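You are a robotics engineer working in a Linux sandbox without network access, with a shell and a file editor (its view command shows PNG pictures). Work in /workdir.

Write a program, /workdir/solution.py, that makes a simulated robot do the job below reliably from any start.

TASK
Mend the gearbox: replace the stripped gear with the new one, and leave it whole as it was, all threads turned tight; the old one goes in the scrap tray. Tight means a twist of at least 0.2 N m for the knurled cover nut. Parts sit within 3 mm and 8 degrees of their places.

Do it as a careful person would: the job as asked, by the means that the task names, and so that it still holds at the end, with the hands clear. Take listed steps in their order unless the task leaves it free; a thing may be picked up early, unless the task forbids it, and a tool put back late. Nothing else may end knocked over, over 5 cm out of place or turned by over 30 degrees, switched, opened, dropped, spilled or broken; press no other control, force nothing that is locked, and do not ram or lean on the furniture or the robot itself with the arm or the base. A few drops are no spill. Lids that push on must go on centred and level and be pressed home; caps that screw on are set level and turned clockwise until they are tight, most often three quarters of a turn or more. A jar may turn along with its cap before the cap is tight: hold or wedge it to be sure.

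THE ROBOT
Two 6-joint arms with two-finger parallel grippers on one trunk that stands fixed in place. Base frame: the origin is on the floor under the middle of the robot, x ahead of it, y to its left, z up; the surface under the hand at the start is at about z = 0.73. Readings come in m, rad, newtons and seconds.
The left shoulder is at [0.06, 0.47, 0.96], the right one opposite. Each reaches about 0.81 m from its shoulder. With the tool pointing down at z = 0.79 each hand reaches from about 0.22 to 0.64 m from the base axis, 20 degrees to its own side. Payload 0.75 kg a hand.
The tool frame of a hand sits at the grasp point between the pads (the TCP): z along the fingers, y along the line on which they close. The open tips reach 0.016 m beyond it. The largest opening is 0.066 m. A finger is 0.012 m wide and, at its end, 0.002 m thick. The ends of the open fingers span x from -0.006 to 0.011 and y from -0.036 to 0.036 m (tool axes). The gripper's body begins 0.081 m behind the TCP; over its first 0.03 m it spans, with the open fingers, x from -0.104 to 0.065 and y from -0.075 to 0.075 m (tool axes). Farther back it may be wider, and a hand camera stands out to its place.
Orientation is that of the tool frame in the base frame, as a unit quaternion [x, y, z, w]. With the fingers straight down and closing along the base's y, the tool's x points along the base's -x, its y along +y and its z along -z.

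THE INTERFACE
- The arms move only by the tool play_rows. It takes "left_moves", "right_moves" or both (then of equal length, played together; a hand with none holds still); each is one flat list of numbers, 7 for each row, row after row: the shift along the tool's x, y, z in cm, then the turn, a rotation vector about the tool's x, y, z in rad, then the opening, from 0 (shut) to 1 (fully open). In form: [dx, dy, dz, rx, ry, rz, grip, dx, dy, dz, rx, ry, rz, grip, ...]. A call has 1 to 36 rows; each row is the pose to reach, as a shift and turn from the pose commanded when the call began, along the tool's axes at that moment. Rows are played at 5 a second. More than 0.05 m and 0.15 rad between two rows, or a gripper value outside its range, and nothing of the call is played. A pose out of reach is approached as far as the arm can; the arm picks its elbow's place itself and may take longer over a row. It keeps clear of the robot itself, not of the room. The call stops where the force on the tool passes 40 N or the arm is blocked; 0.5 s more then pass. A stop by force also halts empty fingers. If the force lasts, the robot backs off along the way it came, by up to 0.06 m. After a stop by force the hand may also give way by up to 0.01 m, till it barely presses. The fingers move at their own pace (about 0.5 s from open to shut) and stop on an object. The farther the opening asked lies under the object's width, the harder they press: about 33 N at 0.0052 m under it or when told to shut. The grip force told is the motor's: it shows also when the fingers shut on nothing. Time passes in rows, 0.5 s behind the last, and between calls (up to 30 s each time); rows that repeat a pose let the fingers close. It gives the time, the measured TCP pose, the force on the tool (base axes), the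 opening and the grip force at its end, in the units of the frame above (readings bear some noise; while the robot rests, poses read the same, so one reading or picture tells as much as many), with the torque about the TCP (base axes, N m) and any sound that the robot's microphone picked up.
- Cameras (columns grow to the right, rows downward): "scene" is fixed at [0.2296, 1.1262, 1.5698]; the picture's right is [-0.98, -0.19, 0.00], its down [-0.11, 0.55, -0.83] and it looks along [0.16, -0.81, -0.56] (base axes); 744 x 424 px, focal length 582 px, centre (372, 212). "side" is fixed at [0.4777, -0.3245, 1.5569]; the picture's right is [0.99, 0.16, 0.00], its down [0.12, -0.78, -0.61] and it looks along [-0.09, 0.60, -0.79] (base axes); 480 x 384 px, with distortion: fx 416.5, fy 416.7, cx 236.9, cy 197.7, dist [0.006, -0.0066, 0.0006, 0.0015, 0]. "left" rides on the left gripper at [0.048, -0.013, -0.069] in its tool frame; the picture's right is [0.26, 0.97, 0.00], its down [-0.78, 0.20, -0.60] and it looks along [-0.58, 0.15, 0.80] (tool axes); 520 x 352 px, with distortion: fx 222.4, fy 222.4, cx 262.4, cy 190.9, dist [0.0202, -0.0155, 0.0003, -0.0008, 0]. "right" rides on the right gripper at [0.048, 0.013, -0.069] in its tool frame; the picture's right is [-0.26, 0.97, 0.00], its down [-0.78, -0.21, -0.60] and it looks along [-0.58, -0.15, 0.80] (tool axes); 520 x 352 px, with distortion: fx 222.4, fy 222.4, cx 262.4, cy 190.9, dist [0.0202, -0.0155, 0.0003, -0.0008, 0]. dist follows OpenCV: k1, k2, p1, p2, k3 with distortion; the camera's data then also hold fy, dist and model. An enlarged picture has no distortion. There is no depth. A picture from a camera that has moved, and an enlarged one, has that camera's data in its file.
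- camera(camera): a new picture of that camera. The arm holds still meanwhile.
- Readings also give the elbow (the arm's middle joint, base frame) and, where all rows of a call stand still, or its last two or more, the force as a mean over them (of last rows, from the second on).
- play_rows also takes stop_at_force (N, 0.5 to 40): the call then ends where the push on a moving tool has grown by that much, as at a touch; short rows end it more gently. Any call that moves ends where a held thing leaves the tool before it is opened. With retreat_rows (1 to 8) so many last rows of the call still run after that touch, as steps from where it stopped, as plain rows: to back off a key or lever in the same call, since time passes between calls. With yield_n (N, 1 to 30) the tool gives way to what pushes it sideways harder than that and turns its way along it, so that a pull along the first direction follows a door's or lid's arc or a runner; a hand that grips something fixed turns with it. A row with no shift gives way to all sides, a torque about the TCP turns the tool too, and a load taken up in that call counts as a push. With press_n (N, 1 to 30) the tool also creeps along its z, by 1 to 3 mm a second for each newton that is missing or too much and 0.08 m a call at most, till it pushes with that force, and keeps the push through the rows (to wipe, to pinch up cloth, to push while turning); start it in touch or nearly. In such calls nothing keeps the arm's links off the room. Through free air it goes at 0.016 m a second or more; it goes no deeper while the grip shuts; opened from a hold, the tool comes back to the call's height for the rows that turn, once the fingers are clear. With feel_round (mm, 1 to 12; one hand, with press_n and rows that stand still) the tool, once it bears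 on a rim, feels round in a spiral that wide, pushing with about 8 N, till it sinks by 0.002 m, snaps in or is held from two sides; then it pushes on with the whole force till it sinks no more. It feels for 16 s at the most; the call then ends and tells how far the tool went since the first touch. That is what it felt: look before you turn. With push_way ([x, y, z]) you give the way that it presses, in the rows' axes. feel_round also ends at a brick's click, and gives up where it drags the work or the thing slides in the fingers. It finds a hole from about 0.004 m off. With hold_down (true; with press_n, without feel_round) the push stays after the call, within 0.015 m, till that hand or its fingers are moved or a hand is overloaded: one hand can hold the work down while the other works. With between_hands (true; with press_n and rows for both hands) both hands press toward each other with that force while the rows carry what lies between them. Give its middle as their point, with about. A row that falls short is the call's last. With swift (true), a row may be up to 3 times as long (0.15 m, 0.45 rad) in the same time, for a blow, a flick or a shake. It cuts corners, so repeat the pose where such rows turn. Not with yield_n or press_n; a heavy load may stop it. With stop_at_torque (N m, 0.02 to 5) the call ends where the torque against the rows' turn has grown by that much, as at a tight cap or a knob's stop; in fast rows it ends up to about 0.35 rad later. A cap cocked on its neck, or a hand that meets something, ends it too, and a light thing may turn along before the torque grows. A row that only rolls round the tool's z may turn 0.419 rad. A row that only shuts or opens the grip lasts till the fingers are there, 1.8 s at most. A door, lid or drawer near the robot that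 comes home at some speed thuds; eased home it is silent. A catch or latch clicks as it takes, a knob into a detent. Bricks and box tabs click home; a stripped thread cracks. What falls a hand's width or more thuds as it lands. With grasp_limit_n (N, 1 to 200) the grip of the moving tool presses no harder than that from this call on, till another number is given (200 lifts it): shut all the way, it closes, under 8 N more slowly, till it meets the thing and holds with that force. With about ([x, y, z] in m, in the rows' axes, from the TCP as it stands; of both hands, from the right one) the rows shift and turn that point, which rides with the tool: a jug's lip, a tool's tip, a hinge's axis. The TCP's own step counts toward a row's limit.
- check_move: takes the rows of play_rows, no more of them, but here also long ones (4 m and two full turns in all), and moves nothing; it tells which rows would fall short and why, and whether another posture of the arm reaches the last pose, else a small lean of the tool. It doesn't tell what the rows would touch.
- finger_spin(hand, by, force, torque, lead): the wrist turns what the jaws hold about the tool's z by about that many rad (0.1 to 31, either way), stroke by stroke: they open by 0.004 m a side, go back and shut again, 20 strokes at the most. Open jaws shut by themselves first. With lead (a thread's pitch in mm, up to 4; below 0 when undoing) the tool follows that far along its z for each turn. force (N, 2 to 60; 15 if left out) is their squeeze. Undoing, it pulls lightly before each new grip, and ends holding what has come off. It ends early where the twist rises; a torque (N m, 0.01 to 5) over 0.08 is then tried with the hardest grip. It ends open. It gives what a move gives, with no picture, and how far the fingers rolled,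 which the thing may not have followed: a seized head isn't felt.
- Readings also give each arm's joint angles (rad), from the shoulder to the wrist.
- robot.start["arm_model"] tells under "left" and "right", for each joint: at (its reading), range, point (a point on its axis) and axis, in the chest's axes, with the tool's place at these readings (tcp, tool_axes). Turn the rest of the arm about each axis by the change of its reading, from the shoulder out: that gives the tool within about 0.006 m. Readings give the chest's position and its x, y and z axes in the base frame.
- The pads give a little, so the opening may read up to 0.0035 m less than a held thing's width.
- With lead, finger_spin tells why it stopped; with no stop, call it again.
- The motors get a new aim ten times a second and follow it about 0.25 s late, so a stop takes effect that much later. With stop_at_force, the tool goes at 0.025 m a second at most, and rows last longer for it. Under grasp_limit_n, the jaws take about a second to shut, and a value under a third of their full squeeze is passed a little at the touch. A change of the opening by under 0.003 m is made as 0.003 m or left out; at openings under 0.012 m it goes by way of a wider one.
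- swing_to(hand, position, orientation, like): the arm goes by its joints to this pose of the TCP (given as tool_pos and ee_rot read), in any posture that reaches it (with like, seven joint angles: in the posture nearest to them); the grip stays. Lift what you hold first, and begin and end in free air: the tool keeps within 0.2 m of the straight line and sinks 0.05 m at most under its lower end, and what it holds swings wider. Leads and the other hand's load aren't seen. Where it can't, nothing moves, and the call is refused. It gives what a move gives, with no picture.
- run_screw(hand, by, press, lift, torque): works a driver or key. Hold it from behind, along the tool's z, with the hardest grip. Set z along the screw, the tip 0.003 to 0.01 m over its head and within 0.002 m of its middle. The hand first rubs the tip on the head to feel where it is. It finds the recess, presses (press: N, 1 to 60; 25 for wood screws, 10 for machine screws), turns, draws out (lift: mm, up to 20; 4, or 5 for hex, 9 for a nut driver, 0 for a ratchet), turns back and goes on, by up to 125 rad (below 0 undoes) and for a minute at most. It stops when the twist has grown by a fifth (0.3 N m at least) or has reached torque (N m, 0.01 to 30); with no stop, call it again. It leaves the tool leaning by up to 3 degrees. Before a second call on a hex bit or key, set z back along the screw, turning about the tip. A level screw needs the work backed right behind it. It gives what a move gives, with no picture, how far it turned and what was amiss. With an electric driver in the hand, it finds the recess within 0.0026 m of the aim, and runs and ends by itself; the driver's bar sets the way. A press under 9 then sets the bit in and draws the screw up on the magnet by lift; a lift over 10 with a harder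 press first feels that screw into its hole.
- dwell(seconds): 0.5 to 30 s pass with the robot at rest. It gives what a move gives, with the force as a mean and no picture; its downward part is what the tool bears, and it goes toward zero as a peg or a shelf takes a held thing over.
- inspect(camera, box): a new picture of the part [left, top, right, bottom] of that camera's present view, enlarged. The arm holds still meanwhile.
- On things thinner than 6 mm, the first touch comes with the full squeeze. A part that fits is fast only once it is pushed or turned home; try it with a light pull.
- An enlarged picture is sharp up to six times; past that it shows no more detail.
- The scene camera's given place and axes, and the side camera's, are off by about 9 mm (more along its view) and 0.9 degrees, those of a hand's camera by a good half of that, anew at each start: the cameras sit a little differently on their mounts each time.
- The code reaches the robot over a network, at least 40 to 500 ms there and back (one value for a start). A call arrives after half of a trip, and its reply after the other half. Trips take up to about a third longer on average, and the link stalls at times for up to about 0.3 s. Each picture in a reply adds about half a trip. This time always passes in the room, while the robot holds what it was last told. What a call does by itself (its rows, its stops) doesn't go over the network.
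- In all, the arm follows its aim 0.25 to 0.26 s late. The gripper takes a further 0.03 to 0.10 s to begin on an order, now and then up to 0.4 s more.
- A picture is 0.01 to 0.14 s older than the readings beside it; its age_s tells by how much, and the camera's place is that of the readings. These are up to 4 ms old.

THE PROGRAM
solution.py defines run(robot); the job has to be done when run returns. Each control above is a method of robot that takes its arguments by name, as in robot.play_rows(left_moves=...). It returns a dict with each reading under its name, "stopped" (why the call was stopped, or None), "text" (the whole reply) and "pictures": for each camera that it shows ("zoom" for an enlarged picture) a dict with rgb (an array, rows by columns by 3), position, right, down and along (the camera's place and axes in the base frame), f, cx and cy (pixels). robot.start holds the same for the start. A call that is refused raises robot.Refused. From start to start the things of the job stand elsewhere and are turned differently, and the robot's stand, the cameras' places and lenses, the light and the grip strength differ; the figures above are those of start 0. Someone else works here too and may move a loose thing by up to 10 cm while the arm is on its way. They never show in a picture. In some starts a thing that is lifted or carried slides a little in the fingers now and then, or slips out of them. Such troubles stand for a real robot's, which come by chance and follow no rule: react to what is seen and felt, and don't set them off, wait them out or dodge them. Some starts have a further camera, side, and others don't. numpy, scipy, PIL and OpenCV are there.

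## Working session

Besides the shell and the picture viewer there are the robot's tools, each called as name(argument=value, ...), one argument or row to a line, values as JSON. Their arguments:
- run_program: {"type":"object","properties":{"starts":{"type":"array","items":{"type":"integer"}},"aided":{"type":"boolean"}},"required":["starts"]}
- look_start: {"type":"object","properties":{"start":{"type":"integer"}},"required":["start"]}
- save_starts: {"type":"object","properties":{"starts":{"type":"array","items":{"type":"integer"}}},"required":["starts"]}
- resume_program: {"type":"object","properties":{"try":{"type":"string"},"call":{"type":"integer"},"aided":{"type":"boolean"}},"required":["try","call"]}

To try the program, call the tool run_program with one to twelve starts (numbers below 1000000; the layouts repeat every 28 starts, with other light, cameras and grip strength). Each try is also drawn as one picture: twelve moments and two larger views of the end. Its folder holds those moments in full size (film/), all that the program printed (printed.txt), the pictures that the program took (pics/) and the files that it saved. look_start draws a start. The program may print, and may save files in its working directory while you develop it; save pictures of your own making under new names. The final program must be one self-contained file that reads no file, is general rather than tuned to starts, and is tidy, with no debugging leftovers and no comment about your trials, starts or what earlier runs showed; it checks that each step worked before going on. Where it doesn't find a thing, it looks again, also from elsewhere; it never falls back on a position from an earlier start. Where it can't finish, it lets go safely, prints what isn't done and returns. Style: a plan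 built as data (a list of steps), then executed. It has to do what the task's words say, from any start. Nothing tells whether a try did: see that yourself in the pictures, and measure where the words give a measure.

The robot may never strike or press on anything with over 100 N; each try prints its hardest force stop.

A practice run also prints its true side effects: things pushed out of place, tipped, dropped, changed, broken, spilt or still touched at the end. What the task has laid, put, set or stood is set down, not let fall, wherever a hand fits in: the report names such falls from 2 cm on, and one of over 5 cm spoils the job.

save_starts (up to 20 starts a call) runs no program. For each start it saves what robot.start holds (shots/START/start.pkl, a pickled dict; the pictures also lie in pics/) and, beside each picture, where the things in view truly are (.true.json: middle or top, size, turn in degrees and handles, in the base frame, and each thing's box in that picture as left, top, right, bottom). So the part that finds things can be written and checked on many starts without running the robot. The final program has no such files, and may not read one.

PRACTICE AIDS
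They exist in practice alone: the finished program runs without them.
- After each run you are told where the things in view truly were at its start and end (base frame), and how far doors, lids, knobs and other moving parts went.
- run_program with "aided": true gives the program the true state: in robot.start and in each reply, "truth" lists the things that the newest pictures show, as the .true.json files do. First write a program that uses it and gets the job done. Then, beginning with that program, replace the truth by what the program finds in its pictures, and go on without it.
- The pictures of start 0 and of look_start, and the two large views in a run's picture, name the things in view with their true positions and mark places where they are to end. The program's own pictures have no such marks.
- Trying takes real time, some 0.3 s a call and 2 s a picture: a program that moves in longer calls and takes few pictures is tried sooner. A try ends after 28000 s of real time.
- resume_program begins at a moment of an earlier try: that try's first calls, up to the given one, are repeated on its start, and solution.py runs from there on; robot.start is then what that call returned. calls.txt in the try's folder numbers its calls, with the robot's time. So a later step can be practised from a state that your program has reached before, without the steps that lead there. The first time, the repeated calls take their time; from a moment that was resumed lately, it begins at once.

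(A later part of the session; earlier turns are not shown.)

```bash
cd /workdir && cat src/g_bench.py
```

```text
# ---------------------------------------------------------------- knowing where things are

ON_HOUSING = ('seat', 'shaft')
WORK_MIDDLE, WORK_REACH = (0.40, 0.05), 0.45
ROUGHLY = 0.035
TRUNK_FRONT, NEAREST = 0.17, 0.29


class Bench:
    """The hands and the things on the board: where they are, and how to get about between them."""

    def __init__(self, robot):
        self.hands = [Hand(robot, side) for side in ('left', 'right')]
        self.parts = {part.name: part for part in gearbox_parts()}
        self.board = Thing('board', (640, 320, 0), -2, (TAN_RIM, FAINTLY_DARK))
        self.behind = Thing('things behind the board', (900, 200, 300))
        self.tray = Thing('scrap tray', (85, 110, 22), 12, (RED,), tray_shape(), silhouette=True, enough=0.6)
        self.housing = Thing('housing', (152, 70, 87), 36, (CONTRAST,), enough=0.47)
        self.pinion = Thing('motor pinion', (27, 27, 26), shape=motor_pinion_shape())
        self.missing, self.unknown, self.absences = set(), [], []

    @property
    def holder(self):
        return next((hand for hand in self.hands if hand.load), None)

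    @property
    def mounted(self):
        return [part for part in self.parts.values() if part.place in ON_HOUSING]

    def obstacles(self, but=()):
        things = [self.housing, self.tray, self.behind, *self.unknown]
        things += [part for part in self.parts.values() if part.place == 'board']
        return [thing for thing in things if thing.pose is not None and thing not in but]

    def on_shaft(self, part, height, yaw=0.0):
        return self.housing.pose @ flat(part.shaft * MM, 0, height * MM, yaw)

    def on_seat(self, part):
        return self.on_shaft(part, NUT_HOME if part.slot == 'nut' else part.seat)

    def height(self, T):
        return (T[2, 3] - BOARD_Z) / MM

    def travel(self, hand, goal):
        """Take the hand to goal, up and over what stands between, once the other one is out of its way."""
        for other in self.hands:
            if other is not hand and aside(other.tool, other.home) > 0.04:
                self.cross(other, other.home)
        self.cross(hand, goal)

    def cross(self, hand, goal):
        start, load = hand.tool, hand.load
        points = apply(load.grip, load.shape.points) if load else np.array([(0, y, 0.017) for y in (-0.04, 0.04)])
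        hang = max(-(points @ T[2, :3]).min() + 0.03 * (np.pi - tilt(T)) for T in (start, goal))
        width = max(np.linalg.norm(points[:, :2], axis=1).max(), 0.06) + 0.015
        track = np.linspace(start[:3, 3], goal[:3, 3], 30) * (1, 1, 0) + BOARD_Z * UP
        tops = [thing.size[2] for thing in self.obstacles([self.behind]) if thing.distance(track).min() < width]
        level = BOARD_Z + (max(tops + [10]) + 13) * MM + hang
        if aside(start, goal) > 5 * MM or apart(start, goal)[1] > 0.15:
            if start[2, 3] < level - 4 * MM:
                hand.go(flat(z=level - start[2, 3]) @ start, 0.015, free=False)
            if goal[2, 3] < level - 4 * MM:
                hand.go(flat(z=level - goal[2, 3]) @ goal, 0.03)
        hand.go(goal, 0.03)

    def find(self, hand, thing, reach, guess, turns=None):
        """The pose of a thing within reach (m) of guess, or None."""
        self.housing.shape = housing_shape(tuple(part.slot for part in self.mounted))
        if thing.askew:
            return hand.sight(thing, [raised(guess, rise) for rise in (0, -4, 4)], min(reach, 0.015), 5 * MM, 0.08)
        return hand.look(thing, levelled(guess), reach, turns)

    def note(self, thing, T):
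        """Note where a thing is now. It keeps its ends, and the housing takes its parts along."""
        last = thing.pose
        if last is not None and not thing.round and abs(wrap(heading(T) - heading(last))) > np.pi / 2:
            T = T @ flat(yaw=np.pi)
        thing.pose = T
        for part in self.mounted if thing is self.housing else ():
            part.pose = self.on_seat(part) if last is None else T @ inv(last) @ part.pose

    def see(self, hand, thing, reach):
        """Look for a thing within reach (m) of where it was, and note where it is now."""
        T = self.find(hand, thing, reach, thing.pose)
        if T is not None:
            self.note(thing, T)
        return T is not None

    def expect(self, hand, thing, reach=ROUGHLY):
        """As see, for a thing that has to be there."""
        if not self.see(hand, thing, reach):
            self.missing.add(thing)
            self.absences.append((thing, thing.pose))
            raise Trouble(f'the {thing.name} is not where it was')

    def overhead(self, hand, x, y, height, yaw):
        """A pose of the hand over this point; close to the trunk, it stays farther out and looks back."""
        back = np.clip(NEAREST - x, 0, 0.1)
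        return hand.within_reach(pose(turn([0, 4 * back, 0]) @ down(yaw), (max(x, NEAREST), y, BOARD_Z + height)))

    def go_over(self, T):
        """Bring the nearer hand over this place, and give that hand."""
        hand = min(self.hands, key=lambda hand: aside(T, pose(p=hand.pivots[1])))
        way = T[:3, 3] - hand.pivots[1]
        hand.jaws(OPEN)
        self.travel(hand, self.overhead(hand, *T[:2, 3], 0.16, np.arctan2(way[1], way[0])))
        return hand

    def look_closer(self, thing):
        """Look at a thing from near by, and give the hand that did."""
        hand = self.go_over(thing.pose)
        self.expect(hand, thing)
        return hand

    def vantages(self, hand):
        """Poses from which the hand sees its side of the board."""
        return [pose(turn([0, -pitch, 0]) @ down(0), (0.27, y * hand.outward, 1.01))
                for y in (0.15, 0.01, 0.33) for pitch in (0.1, 0.45)]

    def stations(self):
        """The hands and poses to search from, beginning over the place where a missing thing was."""
        last = next((thing.pose[:2, 3] for thing in self.missing if thing.pose is not None), None)
        side = 1 if last is None else last[1]
        hands = sorted(self.hands, key=lambda hand: -hand.outward * side)
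        if last is not None:
            yield hands[0], self.overhead(hands[0], last[0] - 0.09, last[1], 0.25, 0)
        yield from ((hand, T) for k in (0, 2, 4) for hand in hands for T in self.vantages(hand)[k:k + 2])

    def search(self):
        """Look over the board from one place after another till nothing is missing."""
        for hand, vantage in self.stations():
            hand.jaws(OPEN)
            self.travel(hand, vantage)
            view = hand.view()
            for thing in self.obstacles([self.behind, self.tray, *self.unknown, *self.missing]):
                view.block(apply(thing.pose, np.vstack([thing.shape.points, thing.shape.points * (1, 1, 0)])))
            DBG('wide', hand, view, None, flat(), 0)
            for thing in sorted(self.missing, key=lambda thing: -thing.size[0]):
                if self.recognise(hand, view, thing):
                    self.missing.remove(thing)
                    if isinstance(thing, Part):
                        thing.place = 'board'
            if not self.missing:
                return
        self.absences.clear()
        self.missing -= {thing for thing in self.missing if thing.round and self.find_tumbled(thing)}
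        if self.missing:
            raise Trouble('not found: ' + ', '.join(thing.name for thing in self.missing))

    def off_board(self, T):
        return 0 if self.board.pose is None else self.board.distance(np.r_[T[:2, 3], BOARD_Z])

    def can_stand(self, thing, T):
        """Whether a missing thing can be at T: by the board, within no other, and not looked for there twice in vain."""
        free = all(other.distance(np.r_[T[:2, 3], BOARD_Z]) > 0 for other in self.obstacles(self.missing))
        in_vain = sum(other is thing and aside(T, place) < 0.02 for other, place in self.absences)
        return free and in_vain < 2 and self.off_board(T) < 0.06

    def recognise(self, hand, view, thing):
        """Try the likeliest places of a thing in a wide view, each with a closer look."""
        guesses, turns, last = thing.spot([view], WORK_MIDDLE, WORK_REACH), None, thing.pose
        if last is not None:
            guesses.sort(key=lambda guess: 0.5 * aside(guess[0], last) + 3 * self.off_board(guess[0]) - guess[1])
        if thing is self.housing:
            nut, turns = self.parts['nut'], np.arange(0, np.pi, 5 * DEG)
            if nut.place in ON_HOUSING:
                guesses = nut.spot([view], WORK_MIDDLE, WORK_REACH, NUT_HOME)[:3] + guesses[:2]
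        guesses = [flat(*T[:2, 3], BOARD_Z, heading(T)) for T, score in guesses if score > 0.25]
        for guess in [T for T in guesses if self.can_stand(thing, T)][:6]:
            T = self.find(hand, thing, 0.025, guess, turns)
            view.eye = hand.eye
            if T is not None and self.can_stand(thing, T):
                if view.shows(view.project(apply(T, thing.shape.points))[None]).mean() > 0.55:
                    self.note(thing, T)
                    return True
        return False

    def square_up(self):
        """Correct the nearer hand's heading, so that the housing is in the same place from near and from afar."""
        hand = self.look_closer(self.housing)
        near = self.housing.pose
        self.travel(hand, min(self.vantages(hand)[::2], key=lambda T: abs(aside(T, near) - 0.2)))
        if self.see(hand, self.housing, ROUGHLY):
            seen, true = ((T - hand.tool)[:2, 3] @ (1, 1j) for T in (self.housing.pose, near))
            hand.lean = turn([0, 0, np.angle(true / seen)]) @ hand.lean
        return hand

    def find_board(self):
        """Find the outline of the board, on which the housing, the tray and the new gear stand."""
        hand, views = self.square_up(), []
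        for vantage in self.vantages(hand):
            self.travel(hand, vantage)
            self.see(hand, self.housing, ROUGHLY)
            views.append(hand.view())
            DBG('board', hand, views[-1], None, flat(), 0)
        under = [thing.pose[:3, 3] for thing in self.obstacles([self.behind])]
        T, score = self.board.spot(views, self.housing.pose[:2, 3], 0.16, under=under)[0]
        P('  fit boards', f'q={score:.2f}', show(T))
        if score < 0.1:
            raise Trouble('not found: the board')
        self.board.pose = T @ flat(yaw=np.pi * (T[0, 1] < 0))
        self.behind.pose = self.board.pose @ flat(y=0.33)

    def over_housing(self, part):
        """Bring the better placed hand over the part's shaft, its camera looking across the housing."""
        above = self.on_shaft(part, 125)[:3, 3]
        tools = np.array([pose(down(heading(self.housing.pose) + a), above) for a in (np.pi / 2, -np.pi / 2)])
        hand = max(self.hands, key=lambda hand: hand.slack(tools)[0][0])
        hand.jaws(OPEN)
        self.travel(hand, tools[np.abs(hand.slack(tools)[1]).argmin()])
        return hand

    def tell_ends_apart(self):
        """With the cover off, turn the housing's frame so that the blue output gear is at its front end."""
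        hand = self.over_housing(self.parts['nut'])
        self.expect(hand, self.housing)
        ring = np.c_[circle(16), np.full(48, 55)] * MM
        rings = np.array([apply(self.housing.pose @ flat(x * MM), ring) for x in (SHAFT_X, -SHAFT_X)])
        view = hand.view(np.vstack(rings), 5 * MM)
        pixels = view.project(rings)
        tints = np.ma.array(view.sample(view.tint(BLUE.colour), pixels), mask=~view.shows(pixels))
        front, back = np.ma.median(tints, 1).filled(np.nan)
        P('blueness', front, back)
        if not abs(front - back) > 0.25:
            raise Trouble('the output gear does not stand out by its colour')
        if back > front:
            for thing in (self.housing, self.parts['cover']):
                thing.pose = thing.pose @ flat(yaw=np.pi)
            for part in self.mounted:
                part.pose = self.on_seat(part)

    def find_on_shaft(self, hand, part):
        """With the hand over the housing: whether the part is on its shaft, and if so, how far down."""
        self.expect(hand, self.housing)
        yaw = heading(inv(self.housing.pose) @ part.pose)
        heights = (NUT_HOME, 75, part.seat) if part.slot == 'nut' else (part.seat, part.gates[-1])
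        T = hand.sight(part, [self.on_shaft(part, height, yaw) for height in heights], 3 * MM, 2 * MM, 0.03)
        if T is None or aside(T, self.on_shaft(part, 0)) > 3 * MM:
            part.place = None
            return False
        part.pose, part.place = T, 'seat' if self.height(T) < part.seat + 2.5 else 'shaft'
        return True

    def find_dropped(self, part):
        """Whether a part that got lost over its shaft or over the tray lies there."""
        if aside(part.pose, self.on_shaft(part, 0)) < 0.05:
            return self.find_on_shaft(self.over_housing(part), part)
        if aside(part.pose, self.tray.pose) < 0.07 and all(other.place != 'tray' for other in self.parts.values()):
            T = self.find(self.look_closer(self.tray), part, ROUGHLY, raised(self.tray.pose, TRAY_FLOOR))
            if T is not None and aside(T, self.tray.pose) < 0.045:
                part.pose, part.place = T, 'tray'
                return True
        return False

    def find_tumbled(self, part):
        """Look closely, patch by patch round where a part was last, for it lying in any of its rests."""
        if part.pose is None or self.housing in self.missing:
            return False
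        patches = [flat(*part.pose[:2, 3] + (x, y), BOARD_Z) for x in (0, 0.07, -0.07) for y in (0, 0.07, -0.07)]
        others = [other for other in self.parts.values() if other is not part and other.pose is not None]
        for patch in sorted(patches, key=lambda patch: aside(patch, part.pose)):
            if self.off_board(patch) > 0.04:
                continue
            hand = self.go_over(patch)
            self.see(hand, self.housing, ROUGHLY)
            rests = patch @ part.rests(on_housing=bool(self.housing.distance(patch[:3, 3]) < 0.04))
            T = hand.sight(part, rests, 0.04, 6 * MM, 0.12, turns=[0], margin=0.2)
            if T is None or any(apart(T, other.pose)[0] < 0.02 for other in others):
                continue
            ray, askew = (inv(T) @ hand.eye)[:3, 3], tilt(T) > 20 * DEG
            perched = self.height(T) > DECK - 5
            if abs(ray[2]) > 0.3 * np.linalg.norm(ray) and (perched or self.housing.distance(T[:3, 3]) > 0):
                part.askew, part.place = askew, 'shaft' if perched else 'board'
                part.pose = T if askew or perched else flat(*T[:2, 3], BOARD_Z, heading(T))
                return True
        return False
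```

```bash
cd /workdir && cat src/h_route.py src/i_job.py
```

```text
# ---------------------------------------------------------------- choosing hands, grasps and resting places

RELAY_COST = 4.0
GRIPPER_RIM = np.array([(65, 0, -100), (0, 0, -370), *((x, y, -100) for x in (30, -25) for y in (80, -80))]) * MM


class Planner(Bench):
    """Weighs the ways to bring a part to a place: with one hand, or by way of a free spot on the board."""

    def goal(self, part, place):
        return raised(self.tray.pose, TRAY_FLOOR) if place == 'tray' else self.on_shaft(part, part.seat)

    def strain(self, hand, part, place, poses, grasps):
        """How awkward it is to hold the part at each pose, in each of its spins, with each grasp."""
        tools = poses[:, None, None] @ part.spins[:, None] @ grasps
        shape, tools = tools.shape[:3], tools.reshape(-1, 4, 4)
        lifted = tools.copy()
        lifted[:, 2, 3] = BOARD_Z + 0.14
        (low, roll, bend), (high, _, _) = hand.slack(tools), hand.slack(lifted)
        slack, cost = np.minimum(low, high), np.full(len(tools), np.inf)
        ahead = (tools[:, 0, :3] @ GRIPPER_RIM.T).min(1) + tools[:, 0, 3] - TRUNK_FRONT
        k = np.nonzero((slack > 0.010) & (np.abs(roll) < 2.6) & (bend > 0.4) & (ahead > -0.005))[0]
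        tools, half = tools[k], part.width / 2 + 6
        hull = np.array([(x, side * y, z) for side in (-1, 1) for x, y, z in (
            (3, half + 2, 16), (12, half + 16, -16), (-12, half + 16, -16), (27, half + 36, -48), (-25, half + 33, -48),
            (70, 35, -55), (65, 75, -81), (-20, 75, -81), (-60, 35, -81), (-104, 75, -81), (-104, 25, -81))]) * MM
        points = hull @ tools[:, :3, :3].transpose(0, 2, 1) + tools[:, None, :3, 3]
        around = self.obstacles([part, self.housing if place in ON_HOUSING else self.tray if place == 'tray' else None])
        room = np.min([thing.distance(points) for thing in around], 0)
        clash = 10 * (room == 0).sum(1) + np.where(points[:, hull[:, 2] < 0, 2].min(1) < BOARD_Z + 0.012, np.inf, 0)
        slant = np.arccos(np.clip(-tools[:, 2, 2], -1, 1)) / (10 * DEG)
        cramp = 30 * np.maximum(0.06 - slack[k], 0) + 2 * np.maximum(0.7 - bend[k], 0) + 0.02 / (room.min(1) + 1e-3)
        cost[k] = slant + 0.15 * np.abs(roll[k]) + cramp + clash + 200 * np.maximum(0.02 - ahead[k], 0)
        for T in hand.barred:
            alike = (tools[:, :3, :3] * T[:3, :3]).sum((1, 2)) > 2.9
            cost[k] += 5 * alike * (np.linalg.norm(tools[:, :2, 3] - T[:2, 3], axis=1) < 0.04)
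        if place in ON_HOUSING:
            cost[k] += 2 * slant + part.round * np.abs(tools[:, :3, 0] @ self.housing.pose[:3, 0])
        return cost.reshape(shape)

    def spots(self, part):
        """The poses in which the part can rest on the board, and how cramped each is."""
        radius = part.size[1] / 2 * MM
        span = (part.size[0] - part.size[1]) / 2 * MM
        poses = np.array([self.board.pose @ flat(x, y, 0, yaw) for x in np.arange(-0.28, 0.281, 0.02)
                          for y in np.arange(-0.12, 0.101, 0.02) for yaw in np.arange(1 if part.round else 6) * np.pi / 6])
        points = poses[:, None, :3, 3] + np.linspace(-span, span, 5)[:, None] * poses[:, None, :3, 0]
        local = apply(inv(self.board.pose), points)[..., :2]
        inside = (np.array(self.board.size[:2]) * MM / 2 - np.abs(local)).min((1, 2))
        room = np.min([thing.distance(points).min(1) - 0.015 * (thing is self.housing)
                       for thing in self.obstacles([part])] + [inside], 0) - radius
        room[poses[:, 0, 3] < NEAREST] = 0
        way = np.linalg.norm(poses[:, :2, 3] - part.pose[:2, 3], axis=1)
        costs = 100 * np.maximum(0.04 - room, 0) + 2 * way + 12 * np.maximum(local[..., 1].max(1) - 0.04, 0)
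        costs += 30 * np.maximum(NEAREST + span - poses[:, 0, 3], 0)
        return poses[room > 0.012], costs[room > 0.012]

    def onward(self, hand, part, place, grasps):
        """For each grasp of this hand: the cost of getting the part to place, and where to put it down first."""
        def least(hand, place, poses, grasps):
            return self.strain(hand, part, place, poses, grasps).min(1)

        direct, goal = np.full(len(grasps), np.inf), self.goal(part, place)[None]
        if place != 'board' and not part.askew:
            direct = least(hand, place, goal, grasps)[0]
        spots, costs = self.spots(part)
        if not len(spots):
            return direct, [None] * len(grasps)
        if part.askew:
            spots, costs = self.tipping(part, spots, costs)
        elif place == 'board':
            costs = costs + 5 * np.maximum(0.15 - np.abs(spots[:, 1, 3]), 0)
        else:
            costs = costs + RELAY_COST + np.min([(least(other, 'board', spots, part.grasps)
                                                  + least(other, place, goal, part.grasps)).min(1) for other in self.hands], 0)
        costs = costs[:, None] + least(hand, 'board', spots, grasps)
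        stops = [spots[k] if cost < alone else None for k, cost, alone in zip(costs.argmin(0), costs.min(0), direct)]
        return np.minimum(direct, costs.min(0)), stops

    def tipping(self, part, spots, costs):
        """The poses over these spots for an askew gear, and their costs.

        Left upturned rather than righted, it has to be tipped over by a second, slanting grasp.
        """
        spin = flat(yaw=heading(inv(part.wheel @ part.slanted(tilt(part.pose))) @ part.pose))
        frames = np.concatenate([spots @ flat(yaw=k * 30 * DEG) for k in range(12)])
        righted, upturned = (frames @ part.slanted(angle) @ spin for angle in (part.righting, UPTURNED))
        second = np.min([sum(self.strain(hand, part, 'board', poses, part.grasps[-1:]) for poses in (upturned, righted))
                         for hand in self.hands], 0).ravel()
        return np.concatenate([righted, upturned]), np.tile(costs, 24) + np.r_[np.zeros(len(frames)), RELAY_COST + second]

    def best_grasp(self, part, place):
        """The hand that is to take the part to place, and its tool's pose in the part's frame."""
        choices = []
        for hand in self.hands:
            taking = self.strain(hand, part, part.place, part.pose[None], part.grasps)[0]
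            if np.isfinite(taking).any():
                costs = taking + self.onward(hand, part, place, part.grasps)[0]
                spin, k = np.unravel_index(costs.argmin(), costs.shape)
                choices.append((costs[spin, k], hand, part.spins[spin] @ part.grasps[k]))
        cost, hand, grasp = min(choices, key=lambda choice: choice[0], default=(np.inf, None, None))
        if not np.isfinite(cost):
            raise Trouble(f'no hand can bring the {part.name} to its place')
        return hand, grasp

    def best_stop(self, hand, place):
        """Where the hand is to put its load on its way to place: the kind of place, and the load's pose."""
        part = hand.load
        grasp = inv(part.grip)[None]
        (cost,), (stop,) = self.onward(hand, part, place, grasp)
        if not np.isfinite(cost):
            if place == 'board':
                raise Trouble(f'there is no room for the {part.name}')
            return self.best_stop(hand, 'board')
        place, T = (place, self.goal(part, place)) if stop is None else ('board', stop)
        return place, T @ part.spins[self.strain(hand, part, place, T[None], grasp).argmin()]


# ---------------------------------------------------------------- the work

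STROKE = 5.1
TIGHT_NM = 0.30


class Job(Planner):
    """The steps of the job. Each one checks its own result, and can be begun again after trouble."""

    def get_ready(self, side):
        hand = next(hand for hand in self.hands if hand.side == side)
        hand.jaws(OPEN)
        try:
            hand.calibrate()
        except Trouble:
            hand.go(hand.home @ flat(yaw=hand.q[5] / 2 + 0.5))
            raise

    def survey(self):
        self.missing |= {thing for thing in (self.housing, self.tray, self.parts['new gear']) if thing.pose is None}
        if self.missing:
            self.search()
        self.find_board()
        for thing in (self.parts['new gear'], self.tray):
            self.look_closer(thing)

    def bring(self, name, place):
        part = self.parts[name]
        for _ in range(6):
            if part.place == place:
                return
            if part.place != 'hand':
                self.pick(part, *self.best_grasp(part, place))
            hand = self.holder
            stop, T = self.best_stop(hand, place)
            if stop == 'seat':
                self.mount(hand, T)
            else:
                self.set_down(hand, stop, T)
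        if part.place != place:
            raise Trouble(f'the {name} does not get to its place')

    # ------------------------------------------------ taking and putting

    def pick(self, part, hand, grasp):
        mounted = part.place in ON_HOUSING
        R = (part.pose @ grasp)[:3, :3]

        def grasp_now():
            return part.pose @ flat(yaw=part.round * heading(inv(part.pose) @ pose(R) @ inv(grasp))) @ grasp

        hand.jaws(OPEN)
        self.travel(hand, raised(grasp_now(), 48))
        self.expect(hand, self.housing if mounted else part)
        self.travel(hand, raised(grasp_now(), 48))
        hand.jaws(part.width + 11)
        hand.go(raised(grasp_now(), 13), 0.02)
        self.expect(hand, part, 4 * MM)
        T = grasp_now()
        hand.settle(raised(T, 7))
        hand.settle(T, free=False)
        if hand.tool[2, 3] > T[2, 3] + 3 * MM:
            raise Trouble(f'something keeps the fingers from the {part.name}')
        self.close_on(hand, part, part.squeeze)
        self.lift(hand, part, max(20, mounted * (part.gates[0] + 6 - self.height(part.pose))))

    def close_on(self, hand, part, force):
        hand.jaws(0, force)
        if not part.width - 4 < hand.gap < part.width + 2:
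            raise Trouble(f'the fingers did not get the {part.name}')

    def lift(self, hand, part, rise):
        """Lift what the fingers have closed on, by rise (mm)."""
        start = part.pose
        hand.load, part.place, part.grip = part, 'hand', inv(hand.tool) @ part.pose
        for height in np.linspace(0, rise, int(np.ceil(rise / 15)) + 1)[1:]:
            if hand.carry(raised(start, height), 0.006, free=False) < -12:
                self.let_go(hand, None)
                raise Trouble(f'the {part.name} does not come off')
        hand.check_load()

    def let_go(self, hand, place):
        part = hand.load
        hand.go(hand.tool, free=False)
        hand.load, part.place = None, place
        hand.jaws(part.width + 11)
        hand.go(raised(hand.tool, 40), 0.012, free=False)
        hand.jaws(OPEN)

    def set_down(self, hand, place, T):
        part = hand.load
        if place == 'tray':
            self.travel(hand, hand.within_reach(raised(T, 70) @ inv(part.grip) @ flat(-0.02, 0.03 * hand.outward)))
            self.expect(hand, self.tray)
            T = flat(*self.goal(part, place)[:3, 3], heading(T))
        self.travel(hand, raised(T, 36 if place == 'tray' else 20) @ inv(part.grip))
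        hand.check_load()
        for height in (10, 3, -1, -4) + (-7, -10) * (not part.askew):
            if hand.carry(raised(T, height), 0.005, free=height > 5) > (9 if height > 5 else 4) or hand.push > 3:
                break
        if not -7.5 * MM < part.pose[2, 3] - T[2, 3] < 12 * MM:
            if place == 'board':
                self.unknown.append(Thing('something', (70, 70, 30), pose=T))
            raise Trouble(f'the {part.name} finds no rest at the height of the {place}')
        self.let_go(hand, None if part.askew else place)
        if not part.askew:
            part.pose = flat(*part.pose[:2, 3], T[2, 3], heading(part.pose))
            self.expect(hand, part, 8 * MM)
        elif not self.find_tumbled(part):
            raise Trouble(f'the {part.name} has rolled away')

    def mesh(self, hand, part):
        """The turn on its shaft at which a gear's teeth fall between those of its neighbour."""
        neighbour, offset = (self.pinion, 0) if part.slot == 'middle' else (self.parts['new gear'], 7.5 * DEG)
        guess = self.housing.pose @ flat((part.shaft - SHAFT_X) * MM, 0, 37 * MM)
        T = hand.sight(neighbour, [guess], 1.5 * MM, 0.7 * MM, 0.01)
        neighbour.pose = T if T is not None else guess if neighbour.pose is None else neighbour.pose
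        return 7.5 * DEG - (heading(inv(self.housing.pose) @ neighbour.pose) + offset) / 2

    def mount(self, hand, T):
        """Put the load on its shaft, turned about as in T, and lower it to its seat."""
        part, tip = hand.load, hand.load.gates[0]
        yaw = heading(inv(self.housing.pose) @ T)
        over = self.on_shaft(part, MIDDLE_TIP + 18, yaw) @ inv(part.grip)
        self.travel(hand, hand.within_reach(over @ flat(x=0.025 if part.clear else -0.025)))
        self.expect(hand, self.housing)
        if TEETH_TOP in part.gates:
            yaw += wrap(self.mesh(hand, part) - yaw, 15 * DEG)
        for _ in range(4):
            hand.carry(self.on_shaft(part, max(tip + 12, MIDDLE_TIP + 7), yaw))
            hand.check_load()
            self.expect(hand, self.housing, 2 * MM)
            hand.settle(self.on_shaft(part, tip + 4, yaw) @ inv(part.grip))
            for nudge in (0, 4, -4, 7.5, 2, -2, 6, -6):
                home = self.lower(hand, self.on_shaft(part, 0, yaw + nudge * DEG))
                if home or abs(self.height(part.pose) - TEETH_TOP) > 4:
                    break
                hand.carry(raised(part.pose, 5), free=False)
            if home:
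                self.let_go(hand, 'seat')
                if not self.find_on_shaft(hand, part) or part.place != 'seat':
                    raise Trouble(f'the {part.name} is not on its seat')
                return
            hand.carry(levelled(raised(part.pose, tip + 6 - self.height(part.pose))), 0.006, free=False)
        raise Trouble(f'the {part.name} does not go down its shaft')

    def lower(self, hand, foot):
        """Lower the load along the upright through foot; tells whether it got to its seat."""
        part = hand.load
        for gate in (gate for gate in part.gates if gate < self.height(part.pose) + 2):
            while self.height(part.pose) > gate + 8:
                caught = hand.carry(raised(foot, max(gate + 3, self.height(part.pose) - 10)), 0.005, free=False) > 5
                if caught and not self.get_below(hand, foot, self.height(part.pose) - 1.8, (1.5, 2.5)):
                    return False
            if not self.get_below(hand, foot, gate - 1.8, (0, 0) if gate == TEETH_TOP else (0, 2.5, 3.5)):
                return False
        return self.get_below(hand, foot, part.seat + 1.5, (0, 0, 1.5))

    def get_below(self, hand, foot, height, circles):
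        """Press the load down lightly till it is below this height (mm), circling by each radius (mm) in turn."""
        part = hand.load
        for k, radius in enumerate(circles):
            T = raised(foot, height - 2 - k)
            if radius:
                hand.circle(flat(*0.6 * (T - part.pose)[:2, 3]) @ T @ inv(part.grip), radius * MM)
            else:
                hand.carry(T, 0.005, free=False)
            if self.height(part.pose) < height:
                return True
        return False

    # ------------------------------------------------ the nut

    def go_to_nut(self):
        """Bring a hand over the nut, and find where its roll axis truly runs."""
        nut = self.parts['nut']
        hand = self.over_housing(nut)
        self.expect(hand, self.housing)
        hand.go(pose(down(heading(hand.tool) + np.pi), self.on_shaft(nut, 125)[:3, 3]))
        start, sightings = hand.q[5], []
        for roll in (2, -2, 0):
            hand.roll_to(roll)
            if self.see(hand, self.housing, 5 * MM):
                sightings.append((hand.read, inv(hand.tool) @ self.housing.pose))
        if len(sightings) == 3:
            hand.true_up(sightings)
        hand.roll_to(start)
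        if not self.find_on_shaft(hand, nut):
            raise Trouble('the nut is not on its shaft')
        hand.jaws(nut.width + 11)
        hand.go(self.nut_grasp(hand, 0, 12), 0.01)
        return hand

    def nut_grasp(self, hand, along, above=0):
        """The tool's pose that has the nut this far (mm) along the pads."""
        point = raised(self.parts['nut'].pose, 22 + above)[:3, 3]
        return pose(down(heading(hand.tool) + np.pi), point) @ flat(x=-along * MM)

    def wind_back(self, hand, roll):
        """Open the fingers, turn the last joint to roll, and tell how high (mm) the nut stands."""
        nut = self.parts['nut']
        hand.jaws(nut.width + 11)
        if aside(hand.tool, nut.pose) > 4 * MM:
            hand.go(raised(hand.tool, 12), 0.01, free=False)
            hand.go(self.nut_grasp(hand, 0, 12), 0.01)
        hand.roll_to(roll)
        T = hand.sight(nut, [levelled(nut.pose)], 4 * MM, 1 * MM, 0.005)
        if T is None:
            raise Trouble('the nut is not where it was')
        nut.pose = levelled(T)
        return self.height(T)

    def grip_nut(self, hand, force, along=1.0):
        """Close the fingers on the nut, which centres it between them; gives the tool's pose then."""
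        nut = self.parts['nut']
        hand.settle(self.nut_grasp(hand, along))
        self.close_on(hand, nut, force)
        nut.pose = flat(*-(inv(hand.tool) @ nut.pose)[1, 3] * hand.tool[:3, 1]) @ nut.pose
        return hand.tool

    def turn_nut(self, hand, angle, force, pace=0.142, **options):
        start = self.grip_nut(hand, force)
        return hand.twist(self.parts['nut'].pose, start, angle, pace, **options)

    def is_off(self, hand):
        """Whether the nut in the fingers stands clear of the thread."""
        nut = self.parts['nut']
        self.expect(hand, self.housing, 4 * MM)
        T = hand.sight(nut, [raised(nut.pose, rise) for rise in (-1, 1, 3, 5)], 4 * MM, 1.5 * MM, 0.05)
        if T is None or self.height(T) < nut.seat + 1.5:
            return False
        nut.pose = T
        return True

    def take_nut(self, hand):
        nut = self.parts['nut']
        self.close_on(hand, nut, nut.squeeze)
        self.lift(hand, nut, 12)

    def unscrew(self):
        """Undo the nut, and lift it off without letting go of it once it is loose."""
        nut = self.parts['nut']
        if nut.place not in ON_HOUSING:
            return
        hand = self.go_to_nut()
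        for stroke in range(16):
            height = self.wind_back(hand, -STROKE / 2)
            self.turn_nut(hand, -STROKE, 8 if stroke else HARDEST)
            if height > nut.seat - 1.8:
                start = hand.tool
                hand.go(raised(start, 5), 0.004, free=False)
                if self.is_off(hand):
                    return self.take_nut(hand)
                hand.go(start, 0.004, free=False)
        raise Trouble('the nut does not come off')

    def tighten(self):
        nut = self.parts['nut']
        self.bring('nut', 'seat')
        hand, heights = self.go_to_nut(), [np.inf] * 4
        for _ in range(20):
            height = self.wind_back(hand, STROKE / 2)
            heights.append(height)
            if height > max(heights[-5] - 0.8, NUT_HOME + 2):
                self.unscrew()
                raise Trouble('the nut does not run down its thread')
            if height > NUT_HOME + 2:
                loose = height > nut.seat - 0.8
                self.turn_nut(hand, STROKE, 8, bear=4.5 if loose else 2.5)
                if loose and self.is_off(hand):
                    self.take_nut(hand)
                    raise Trouble('the nut did not take the thread')
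            elif self.turn_nut(hand, 2.5, HARDEST, 0.07, stop_at_torque=0.15)['stopped'] and self.pull_tight(hand):
                hand.jaws(nut.width + 11)
                hand.go(raised(hand.tool, 10), 0.012)
                if self.find_on_shaft(self.over_housing(nut), nut) and self.height(nut.pose) < NUT_HOME + 1.5:
                    return
                raise Trouble('the nut is tight before it is down')
        raise Trouble('the nut does not get tight')

    def pull_tight(self, hand):
        """Turn the nut on in small steps, pressing the housing down so that it does not turn along.

        Tells whether the twist, less the wrist's friction, got high enough.
        """
        nut, step = self.parts['nut'], 0.045

        def twists(start, count, press):
            bear = 2.5 if press else 0
            for k in range(count):
                reply = hand.twist(nut.pose, nut.pose @ flat(yaw=-k * step) @ inv(nut.pose) @ start, step, step, bear)
                if press and hand.push < press:
                    bear = min(bear + 1.5, 9)
                yield reply[hand.side + '_ft_torque'][2]

        for along, press in ((3.5, 5), (5, 8)):
            self.wind_back(hand, 0.6)
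            friction, felt, held = np.mean(list(twists(hand.tool, 4, 0))), [], 0
            for twist in twists(self.grip_nut(hand, HARDEST, along), 18, press):
                felt.append(twist - friction)
                held = max(held, sum(felt[-3:]) / 3)
                if held > TIGHT_NM or (len(felt) > 5 and held < 0.08):
                    break
            P('felt', np.round(friction, 2), np.round(felt, 2))
            if not 0.08 < held < TIGHT_NM:
                break
        return held > TIGHT_NM - 0.05

    # ------------------------------------------------ after trouble, and at the end

    def free_fingers(self):
        """Make sure of the load, and open fingers that are shut on anything else."""
        for hand in self.hands:
            if hand.load:
                hand.jaws(0, hand.load.squeeze)
                if hand.gap < hand.load.width - 5:
                    hand.load.place, hand.load = None, None
            if not hand.load and hand.opening == 0:
                hand.jaws(min(OPEN, max(hand.gap + 11, 25)))
                hand.go(raised(hand.tool, 30), 0.012, free=False)

    def recover(self):
        """Find again what got lost or was moved."""
        self.free_fingers()
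        if self.missing:
            self.put_aside()
        for part in self.parts.values():
            if part.pose is not None and (part.place is None or part in self.missing):
                self.missing.discard(part)
                part.place, part.askew = None, False
                if not self.find_dropped(part):
                    self.missing.add(part)
        if self.missing:
            self.search()

    def put_aside(self):
        if self.holder:
            self.set_down(self.holder, *self.best_stop(self.holder, 'board'))

    def let_down(self):
        """Lower a load straight down till something bears it, and let go of it."""
        hand = self.holder
        if hand:
            start = hand.load.pose
            for depth in np.arange(5, self.height(start) + 15, 5):
                if hand.carry(raised(start, -depth), 0.005, free=False) > 5:
                    break
            self.let_go(hand, None)

    def withdraw(self):
        for hand in sorted(self.hands, key=lambda hand: hand.tool[2, 3]):
            self.cross(hand, hand.home)
            hand.jaws(OPEN)


PLAN = [
    ('check the left camera', Job.get_ready, 'left'),
    ('check the right camera', Job.get_ready, 'right'),
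    ('find the things', Job.survey),
    ('unscrew the nut', Job.unscrew),
    ('lay the nut aside', Job.bring, 'nut', 'board'),
    ('lay the cover aside', Job.bring, 'cover', 'board'),
    ('find the output gear', Job.tell_ends_apart),
    ('lay the output gear aside', Job.bring, 'output gear', 'board'),
    ('put the stripped gear in the scrap tray', Job.bring, 'stripped gear', 'tray'),
    ('fit the new gear', Job.bring, 'new gear', 'seat'),
    ('fit the output gear', Job.bring, 'output gear', 'seat'),
    ('fit the cover', Job.bring, 'cover', 'seat'),
    ('fit the nut', Job.bring, 'nut', 'seat'),
    ('turn the nut tight', Job.tighten),
    ('take the hands clear', Job.withdraw),
]
RETREAT = [Job.free_fingers, Job.put_aside, Job.let_down, Job.withdraw]


def attempt(job, step, arguments=(), tries=8):
    """Do a step, making good what went wrong before each new try; gives the last trouble if all fail."""
    last = None
    for _ in range(tries):
        try:
            if last:
                job.recover()
            step(job, *arguments)
            return None
        except (Trouble, ArithmeticError, ValueError) as trouble:
            last = trouble
            print(f'Trouble: {trouble}')
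    return last


def execute(job, first=0):
    for k, (what, step, *arguments) in enumerate(PLAN):
        if k < first: continue
        STEP(job, k, what)
        trouble = attempt(job, step, arguments)
        if trouble:
            print(f'Gave up at "{what}": {trouble}. Not done: ' + '; '.join(later[0] for later in PLAN[k:-1]))
            for move in RETREAT:
                attempt(job, move, tries=1)
            return
    print('The gearbox is mended.')
```

```bash
cd /workdir && cat src/e_arm.py
```

```text
# ---------------------------------------------------------------- the arms

JOINTS = [0, 1, 3, 4, 5, 6]
OPEN = 66
HARDEST = 200
SAG_PER_REACH = np.array([0, 50, 28, 0, 0, 0]) * 1e-3
PLAY_PER_REACH = np.array([0, 25, 0, 0, 0, 0]) * 1e-3


class Arm:
    """Moves one arm by its readings, allowing for the sag and the friction of its joints."""

    def __init__(self, robot, side):
        self.robot, self.side = robot, side
        self.outward = 1 if side == 'left' else -1
        self.mirror = np.array([self.outward, 1, 1, self.outward, 1, self.outward])
        model, chest = robot.start['arm_model'][side], np.array(robot.start['chest position'])
        self.zero, self.limits = np.array(model['at'])[JOINTS] * self.mirror, np.array(model['range'])[JOINTS]
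        self.pivots = np.array(model['point'])[JOINTS] + chest
        self.axes = np.array(model['axis'])[JOINTS] * self.mirror[:, None]
        self.axes /= np.linalg.norm(self.axes, axis=1)[:, None]
        self.rest = pose(Rotation.from_matrix(np.array(model['tool_axes']).T).as_matrix(), model['tcp'] + chest)
        self.stretch = np.linalg.norm(np.diff(self.pivots[[1, 2, 4]], axis=0), axis=1).sum()
        self.length = np.linalg.norm(self.rest[:3, 3] - self.pivots[4])
        self.sag, self.play = np.zeros(6), np.array([2, 2.5, 5, 1.5, 2.5, 2]) * 1e-3
        self.variance = np.tile(np.diag([5e-3, 1e-3]) ** 2, (6, 1, 1))
        self.opening, self.barred = 1.0, []
        self.note(robot.start)
        self.aim = self.aim_for(self.q)

    def forward(self, q):
        """The tool's pose at these joint angles, and its Jacobian."""
        T, axes, pivots = np.eye(4), [], []
        for axis, pivot, angle in zip(self.axes, self.pivots, q - self.zero):
            axes.append(T[:3, :3] @ axis)
            pivots.append(apply(T, pivot))
            R = turn(axis * angle)
            T = T @ pose(R, pivot - R @ pivot)
        T = T @ self.rest
        return T, np.c_[np.cross(axes, T[:3, 3] - pivots), axes].T

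    def solve(self, goal, q):
        """The joint angles nearest to q that reach goal, or None."""
        q = np.array(q)
        for _ in range(40):
            T, J = self.forward(q)
            miss = np.r_[goal[:3, 3] - T[:3, 3], turn_vector(goal[:3, :3] @ T[:3, :3].T)]
            if np.abs(miss).max() < 1e-6:
                return q
            step = np.linalg.solve(J.T @ J + 1e-7 * np.eye(6), J.T @ miss)
            q += step * min(1, 0.4 / np.abs(step).max())
        return None

    def posture(self, goal):
        """Joint angles for goal with the elbow up and clear of the joints' limits, or None."""
        wrist = goal[:3, 3] - self.length * goal[:3, 2] - self.pivots[1]
        waist, span = -np.arctan2(wrist[1], wrist[0]), np.linalg.norm(wrist)
        if span > self.stretch - 1.5 * MM:
            return None
        bend = np.arccos(span / self.stretch)
        shoulder, elbow = np.arccos(wrist[2] / span) - bend - 0.2, 2 * bend + 0.2
        q = self.solve(goal, [waist, shoulder, elbow, 0, np.pi - shoulder - elbow, wrap(waist + heading(goal) + np.pi)])
        if q is None:
            return None
        q[5] = wrap(q[5])
        inside = (q > self.limits[:, 0] + 0.08).all() and (q < self.limits[:, 1] - 0.08).all()
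        return q if inside and q[4] > 0.25 else None

    def lag(self, q, way=0):
        """How far each joint stays behind its aim when it comes to q from this way (1, -1, or 0 at rest)."""
        levers = self.forward(q)[1][2]
        return self.sag + SAG_PER_REACH * levers + way * (self.play + PLAY_PER_REACH * np.abs(levers))

    def aim_for(self, q, way=0):
        return self.forward(q + self.lag(q, way))[0]

    def note(self, reply):
        q = np.array(reply[self.side + '_joint angles'])[JOINTS] * self.mirror
        T, J = self.forward(q)
        self.q = q + np.linalg.pinv(J[:3]) @ (reply[self.side + '_tool_pos'] - T[:3, 3])
        self.read = self.forward(self.q)[0]
        self.gap, self.push = reply[self.side + '_grip_width'] / MM, reply[self.side + '_force'][2]

    def send(self, aims, **options):
        """Play these poses as rows. Falling short is trouble, but for a torque asked for, or a row that only grips."""
        for first in range(0, len(aims), 36):
            rows = []
            for T in aims[first:first + 36]:
                step = inv(self.aim) @ T
                rows += [*100 * step[:3, 3], *turn_vector(step[:3, :3]), self.opening]
            try:
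                reply = self.robot.play_rows(**{self.side + '_moves': [float(x) for x in rows]}, **options)
            except self.robot.Refused as refusal:
                raise Trouble(f'a move was refused: {refusal}')
            self.aim = T
            self.note(reply)
            if reply['stopped'] or any('out of reach' in key for key in reply):
                self.aim = self.read
                self.variance[:, 0, 0] += 8e-3 ** 2
                self.barred += [] if reply['stopped'] else aims[-1:]
                if 'torque' not in reply['stopped'] if reply['stopped'] else len(aims) > 1:
                    raise Trouble(f"the {self.side} hand stopped: {reply['stopped'] or 'out of reach'}")
                break
        return reply

    def learn(self, goal, way, travel):
        """Update each joint's sag and play from how far it stayed behind its goal."""
        for j, miss in enumerate(goal - self.q):
            self.variance[j] += np.diag([5e-4 + 0.01 * min(travel, 0.2), 1e-4]) ** 2
            if way[j]:
                h = np.array([1, way[j]])
                gain = self.variance[j] @ h / (h @ self.variance[j] @ h + 2.5e-3 ** 2)
                self.sag[j] += gain[0] * miss
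                self.play[j] = max(0, self.play[j] + gain[1] * miss)
                self.variance[j] -= np.outer(gain, h @ self.variance[j])

    def follow(self, path, free):
        """Go through these joint angles; free tells that nothing is touched on the way."""
        start, stuck, way, aims = self.q, self.q, np.zeros(6), []
        for q in path:
            moves = np.abs(q - stuck) > 3e-4
            way, stuck = np.where(moves, np.sign(q - stuck), way), np.where(moves, q, stuck)
            if not aims:
                aims.append(self.aim_for(start, 0.8 * way))
            aims.append(self.aim_for(q, way))
        self.send(aims + [aims[-1], aims[-1], self.aim_for(path[-1])])
        if free:
            self.learn(path[-1], way, np.abs(self.q - start).max())

    def glide(self, goal, step, free):
        """Go to goal in a straight line, by step (m) a row at most."""
        end = self.posture(goal)
        if end is None:
            self.barred.append(goal)
            raise Trouble(f'the {self.side} hand cannot reach {np.round(goal[:3, 3], 3)}')
        stages = [self.forward(q)[0] for q in np.linspace(self.q, end, 6)]
        swing = max(*(5 * apart(A, B)[1] for A, B in zip(stages, stages[1:])), *np.abs(end - self.q))
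        count = int(np.ceil(max(2, 1.5 * apart(self.read, goal)[0] / step, 1.5 * swing / 0.11)))
        path = []
        for t in np.arange(1, count + 1) / count:
            t = t * t * (3 - 2 * t)
            q = self.q + t * (end - self.q)
            on_line = self.solve(pose(self.forward(q)[0][:3, :3], (1 - t) * self.read[:3, 3] + t * goal[:3, 3]), q)
            path.append(q if on_line is None else on_line)
        self.follow(path, free)

    def roll_to(self, angle):
        """Turn the last joint alone."""
        count = int(np.ceil(abs(angle - self.q[5]) / 0.41))
        turns = np.linspace(0, self.q[5] - angle, count + 1)
        self.send([self.aim @ flat(yaw=a) for a in [*turns[1:], turns[-1]]])

    def jaws(self, gap, force=HARDEST):
        if gap == 0 or self.opening != gap / OPEN:
            self.opening = gap / OPEN
            self.send([self.aim], grasp_limit_n=force)


class Hand(Arm):
    """An arm with its camera, which shows how far the fingers truly are from where they are read."""

    def __init__(self, robot, side):
        self.load = None
        super().__init__(robot, side)
        self.home = pose(down(0), (0.28, 0.42 * self.outward, 1.05))
        self.lens = robot.start['pictures'][side]
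        self.mount = inv(self.read) @ camera_pose(self.lens)
        self.lean, self.rise, self.flange = np.eye(3), 0.0, np.eye(4)
        self.levelled_at = None

    @property
    def tool(self):
        return pose(self.lean @ self.read[:3, :3], self.read[:3, 3] + self.rise * UP) @ self.flange

    @property
    def eye(self):
        return self.tool @ self.mount

    def as_read(self, T):
        T = T @ inv(self.flange)
        return pose(self.lean.T @ T[:3, :3], T[:3, 3] - self.rise * UP)

    def note(self, reply):
        super().note(reply)
        if self.load:
            self.load.pose = self.tool @ self.load.grip

    def slack(self, tools):
        """For many poses at once: how far the arm stays short of its full stretch, its roll, and its wrist's bend."""
        wrists = tools[:, :3, 3] - self.length * tools[:, :3, 2] @ self.lean - self.pivots[1]
        rolls = np.arctan2(-tools[:, 0, 1], tools[:, 1, 1]) - np.arctan2(wrists[:, 1], wrists[:, 0])
        spans, outward = np.linalg.norm(wrists, axis=1), wrists[:, :2] / np.linalg.norm(wrists[:, :2], axis=1)[:, None]
        slopes, kinks = np.arccos(wrists[:, 2] / spans), np.arccos(np.minimum(spans / self.stretch, 1))
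        bends = np.pi - slopes - kinks - np.arcsin((tools[:, :2, 2] * outward).sum(1))
        too_low = slopes - kinks > self.limits[1, 1] + 0.09
        return self.stretch - spans - 0.1 * too_low, wrap(rolls), bends

    def within_reach(self, T):
        """T, drawn toward the shoulder as far as is needed to reach it well."""
        inward = (self.pivots[1] - T[:3, 3]) * (1, 1, 0)
        poses = np.array([flat(*inward * share) @ T for share in np.arange(0, 0.5, 0.01)])
        return poses[np.argmax(self.slack(poses)[0] > 6 * MM)]

    def go(self, T, step=0.04, free=True):
        self.glide(self.as_read(T), step, free)
        if self.load and self.gap < self.load.width - 5:
            raise Trouble(f'the {self.load.name} slipped out of the fingers')

    def carry(self, T, step=0.01, free=True):
        """Bring the load to T; tells by how much (mm) it stayed higher."""
        self.go(T @ inv(self.load.grip), step, free)
        return (self.load.pose[2, 3] - T[2, 3]) / MM

    def settle(self, T, free=True):
        """Go to T again and again till the tool comes to rest near enough to it."""
        for within in np.linspace(0.7, 1.3, 8) * MM:
            if aside(T, self.tool) < within and apart(T, self.tool)[0] < 2 * within and apart(T, self.tool)[1] < DEG:
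                return
            self.go(T, 0.005, free)

    def along(self, tools):
        """The joint angles that lead through these poses, each near the one before."""
        path = [self.q]
        for T in tools:
            path.append(self.solve(self.as_read(T), path[-1]))
            if path[-1] is None:
                raise Trouble(f'the {self.side} hand cannot reach {np.round(T[:3, 3], 3)}')
        return path[1:]

    def circle(self, T, radius):
        """Spiral out from T to this radius, and come back."""
        t = np.arange(1, 33) / 32
        shifts = radius * np.minimum(np.minimum(t / 0.6, 1), 8 * (1 - t)) * np.exp(6j * np.pi * t)
        self.follow(self.along(flat(shift.real, shift.imag) @ T for shift in shifts), free=False)

    def twist(self, centre, start, angle, pace, bear=2.5, **options):
        """From start, screw clockwise round the upright through centre, aiming lower by bear (mm) to keep it pressed."""
        count = int(np.ceil(abs(angle) / pace))
        path = self.along(centre @ flat(z=-(a / (2 * np.pi) * PITCH + bear) * MM, yaw=-a) @ inv(centre) @ start
                          for a in np.arange(1, count + 1) * angle / count)
        return self.send([self.aim_for(q) for q in path + path[-1:] * (count < 36)], **options)

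    def picture(self, points, eye):
        """The part of the camera's view that holds these points, enlarged; all of it for no points."""
        size = np.array(self.lens['rgb'].shape[1::-1])
        low, high = 0 * size, size
        if points is not None:
            local = apply(inv(eye), points)
            pixels = (self.lens['cx'], self.lens['cy']) + self.lens['f'] * local[:, :2] / np.maximum(local[:, 2:], 0.01)
            low, high = np.clip(pixels.min(0), 0, size), np.clip(pixels.max(0), 0, size)
        half = size / 2 * np.clip(((high - low) / size).max(), 0.2, 1)
        middle = np.clip((low + high) / 2, half, size - half)
        box = [int(round(x)) for x in (*middle - half, *middle + half)]
        return View(self.robot.inspect(camera=self.side, box=box)['pictures']['zoom'], eye)

    def calibrate(self):
        """Find the camera's true place on the gripper from the fingers in its picture."""
        shape, mount = finger_shape(self.gap), self.mount
        towards = mount[:3, 3] / np.linalg.norm(mount[:3, 3])
        for span, reach, depths in ((0.07, 0.025, range(-21, 22, 3)), (0.046, 0.002, (0, -2, 2))):
            view = self.picture([(0, y, 0.012) for y in (-span, span)], mount)
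            guesses = [flat(*towards * d * MM) for d in sorted(depths, key=abs)]
            T, quality = view.locate(shape, guesses, reach, (0.01, 0.01, 0.01, 0.01), keep=8)
            DBG('fingers', self, view, shape, T, quality)
            mount = inv(T) @ mount
        if quality < 0.65:
            raise Trouble(f'the {self.side} camera does not show its fingers clearly')
        self.mount = mount

    def view(self, points=None, margin=0.0, of_load=False):
        """A view of these points, less what the fingers and their load hide."""
        if points is not None:
            points = np.vstack([points + (x, y, 0) for x in (-margin, margin) for y in (-margin, margin)])
        view = self.picture(points, self.eye)
        for side in (-1, 1):
            for hull in FINGER_HULLS:
                view.block(apply(self.tool, (np.array(hull) + (0, self.gap / 2, 0)) * (MM, side * MM, MM)))
        if self.load and not of_load:
            edges = apply(self.load.pose, self.load.shape.points)
            for piece in edges[:, None] if self.load.clear else [edges]:
                view.block(piece)
        return view

    def sight(self, thing, guesses, reach, rise, lean, turns=None, margin=0.0):
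        """Fit a thing within reach (m) of one of the guesses; it may be off by rise in height and by lean in tilt."""
        view = self.view(apply(guesses[0], thing.shape.points), reach + 3 * MM, thing is self.load)
        if thing.silhouette:
            view.trace_only(thing.cues[0].colour)
        starts = [guess @ flat(yaw=a) for guess in guesses for a in (thing.turns if turns is None else turns)]
        doubt = (reach, rise, lean, 0.1)
        T, quality = view.locate(thing.shape, starts, reach, doubt, keep=5 + len(guesses))
        for shift in thing.lookalikes if reach > 0.02 else ():
            other, merit = view.refine(thing.shape, T @ flat(shift * MM), doubt)
            if merit > quality + 0.04:
                T, quality = other, merit
        DBG(thing.name, self, view, thing.shape, T, quality)
        return T if quality > thing.enough + margin else None

    def look(self, thing, guess, reach, turns=None):
        """Find a level thing of known height; what it shows of tilt and height is the arm's own error."""
        drift = 1 if self.levelled_at is None else np.dot(apart(self.read, self.levelled_at), (1, 0.04))
        rise, lean = min(8, 0.5 + 20 * drift) * MM, min(0.06, 0.003 + 0.08 * drift)
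        veiled = self.load is not None and self.load.clear
        T = self.sight(thing, [guess], reach, rise, lean, turns, margin=-0.12 * veiled)
        if T is None or abs(T[2, 3] - guess[2, 3]) > 20 * MM or tilt(T) > 9 * DEG:
            return None
        if thing.silhouette:
            return flat(*T[:2, 3], guess[2, 3], heading(T))
        seen = inv(self.tool) @ T
        self.lean = turn(np.cross(T[:3, 2], UP)) @ self.lean
        self.rise += (guess - self.tool @ seen)[2, 3]
        self.levelled_at = self.read
        if self.load:
            self.load.pose = self.tool @ self.load.grip
        return levelled(self.tool @ seen)

    def check_load(self):
        """Measure how the load sits in the fingers."""
        part = self.load
        slid = [self.tool @ pose(turn([0, pitch * DEG, 0]), PAD + shift * MM * UP) @ flat(*-PAD) @ part.grip
                for shift in (0, -4, 4) for pitch in (0, -10, 10, -20, 20)]
        for guesses, reach, margin in ((slid[:1], 3 * MM, 0.15), (slid, 7 * MM, -0.05)):
            T = self.sight(part, guesses, reach, 2 * MM, 0.06, margin=margin)
            if T is not None:
                part.pose, part.grip = T, inv(self.tool) @ T
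                return
        raise Trouble(f'the {part.name} is not in the fingers as it should be')

    def true_up(self, sightings):
        """Fit how the fingers sit on the roll axis to views of one level thing at several rolls."""
        def errors(x):
            return pose(turn([*x[:2], 0]), [*x[2:4], 0]), turn([*x[4:], 0]) @ self.lean

        def spread(x):
            flange, lean = errors(x)
            seen = np.array([pose(lean @ read[:3, :3], read[:3, 3]) @ flange @ T for read, T in sightings])
            tops = seen[:, :3, 3] + 0.08 * seen[:, :3, 2]
            return np.r_[(tops - tops.mean(0)).ravel() / 3e-4, seen[:, :2, 2].ravel() / 3e-3,
                         x[:2] / 0.03, x[2:4] / 4e-3]

        self.flange, self.lean = errors(least_squares(spread, np.zeros(6)).x)
```

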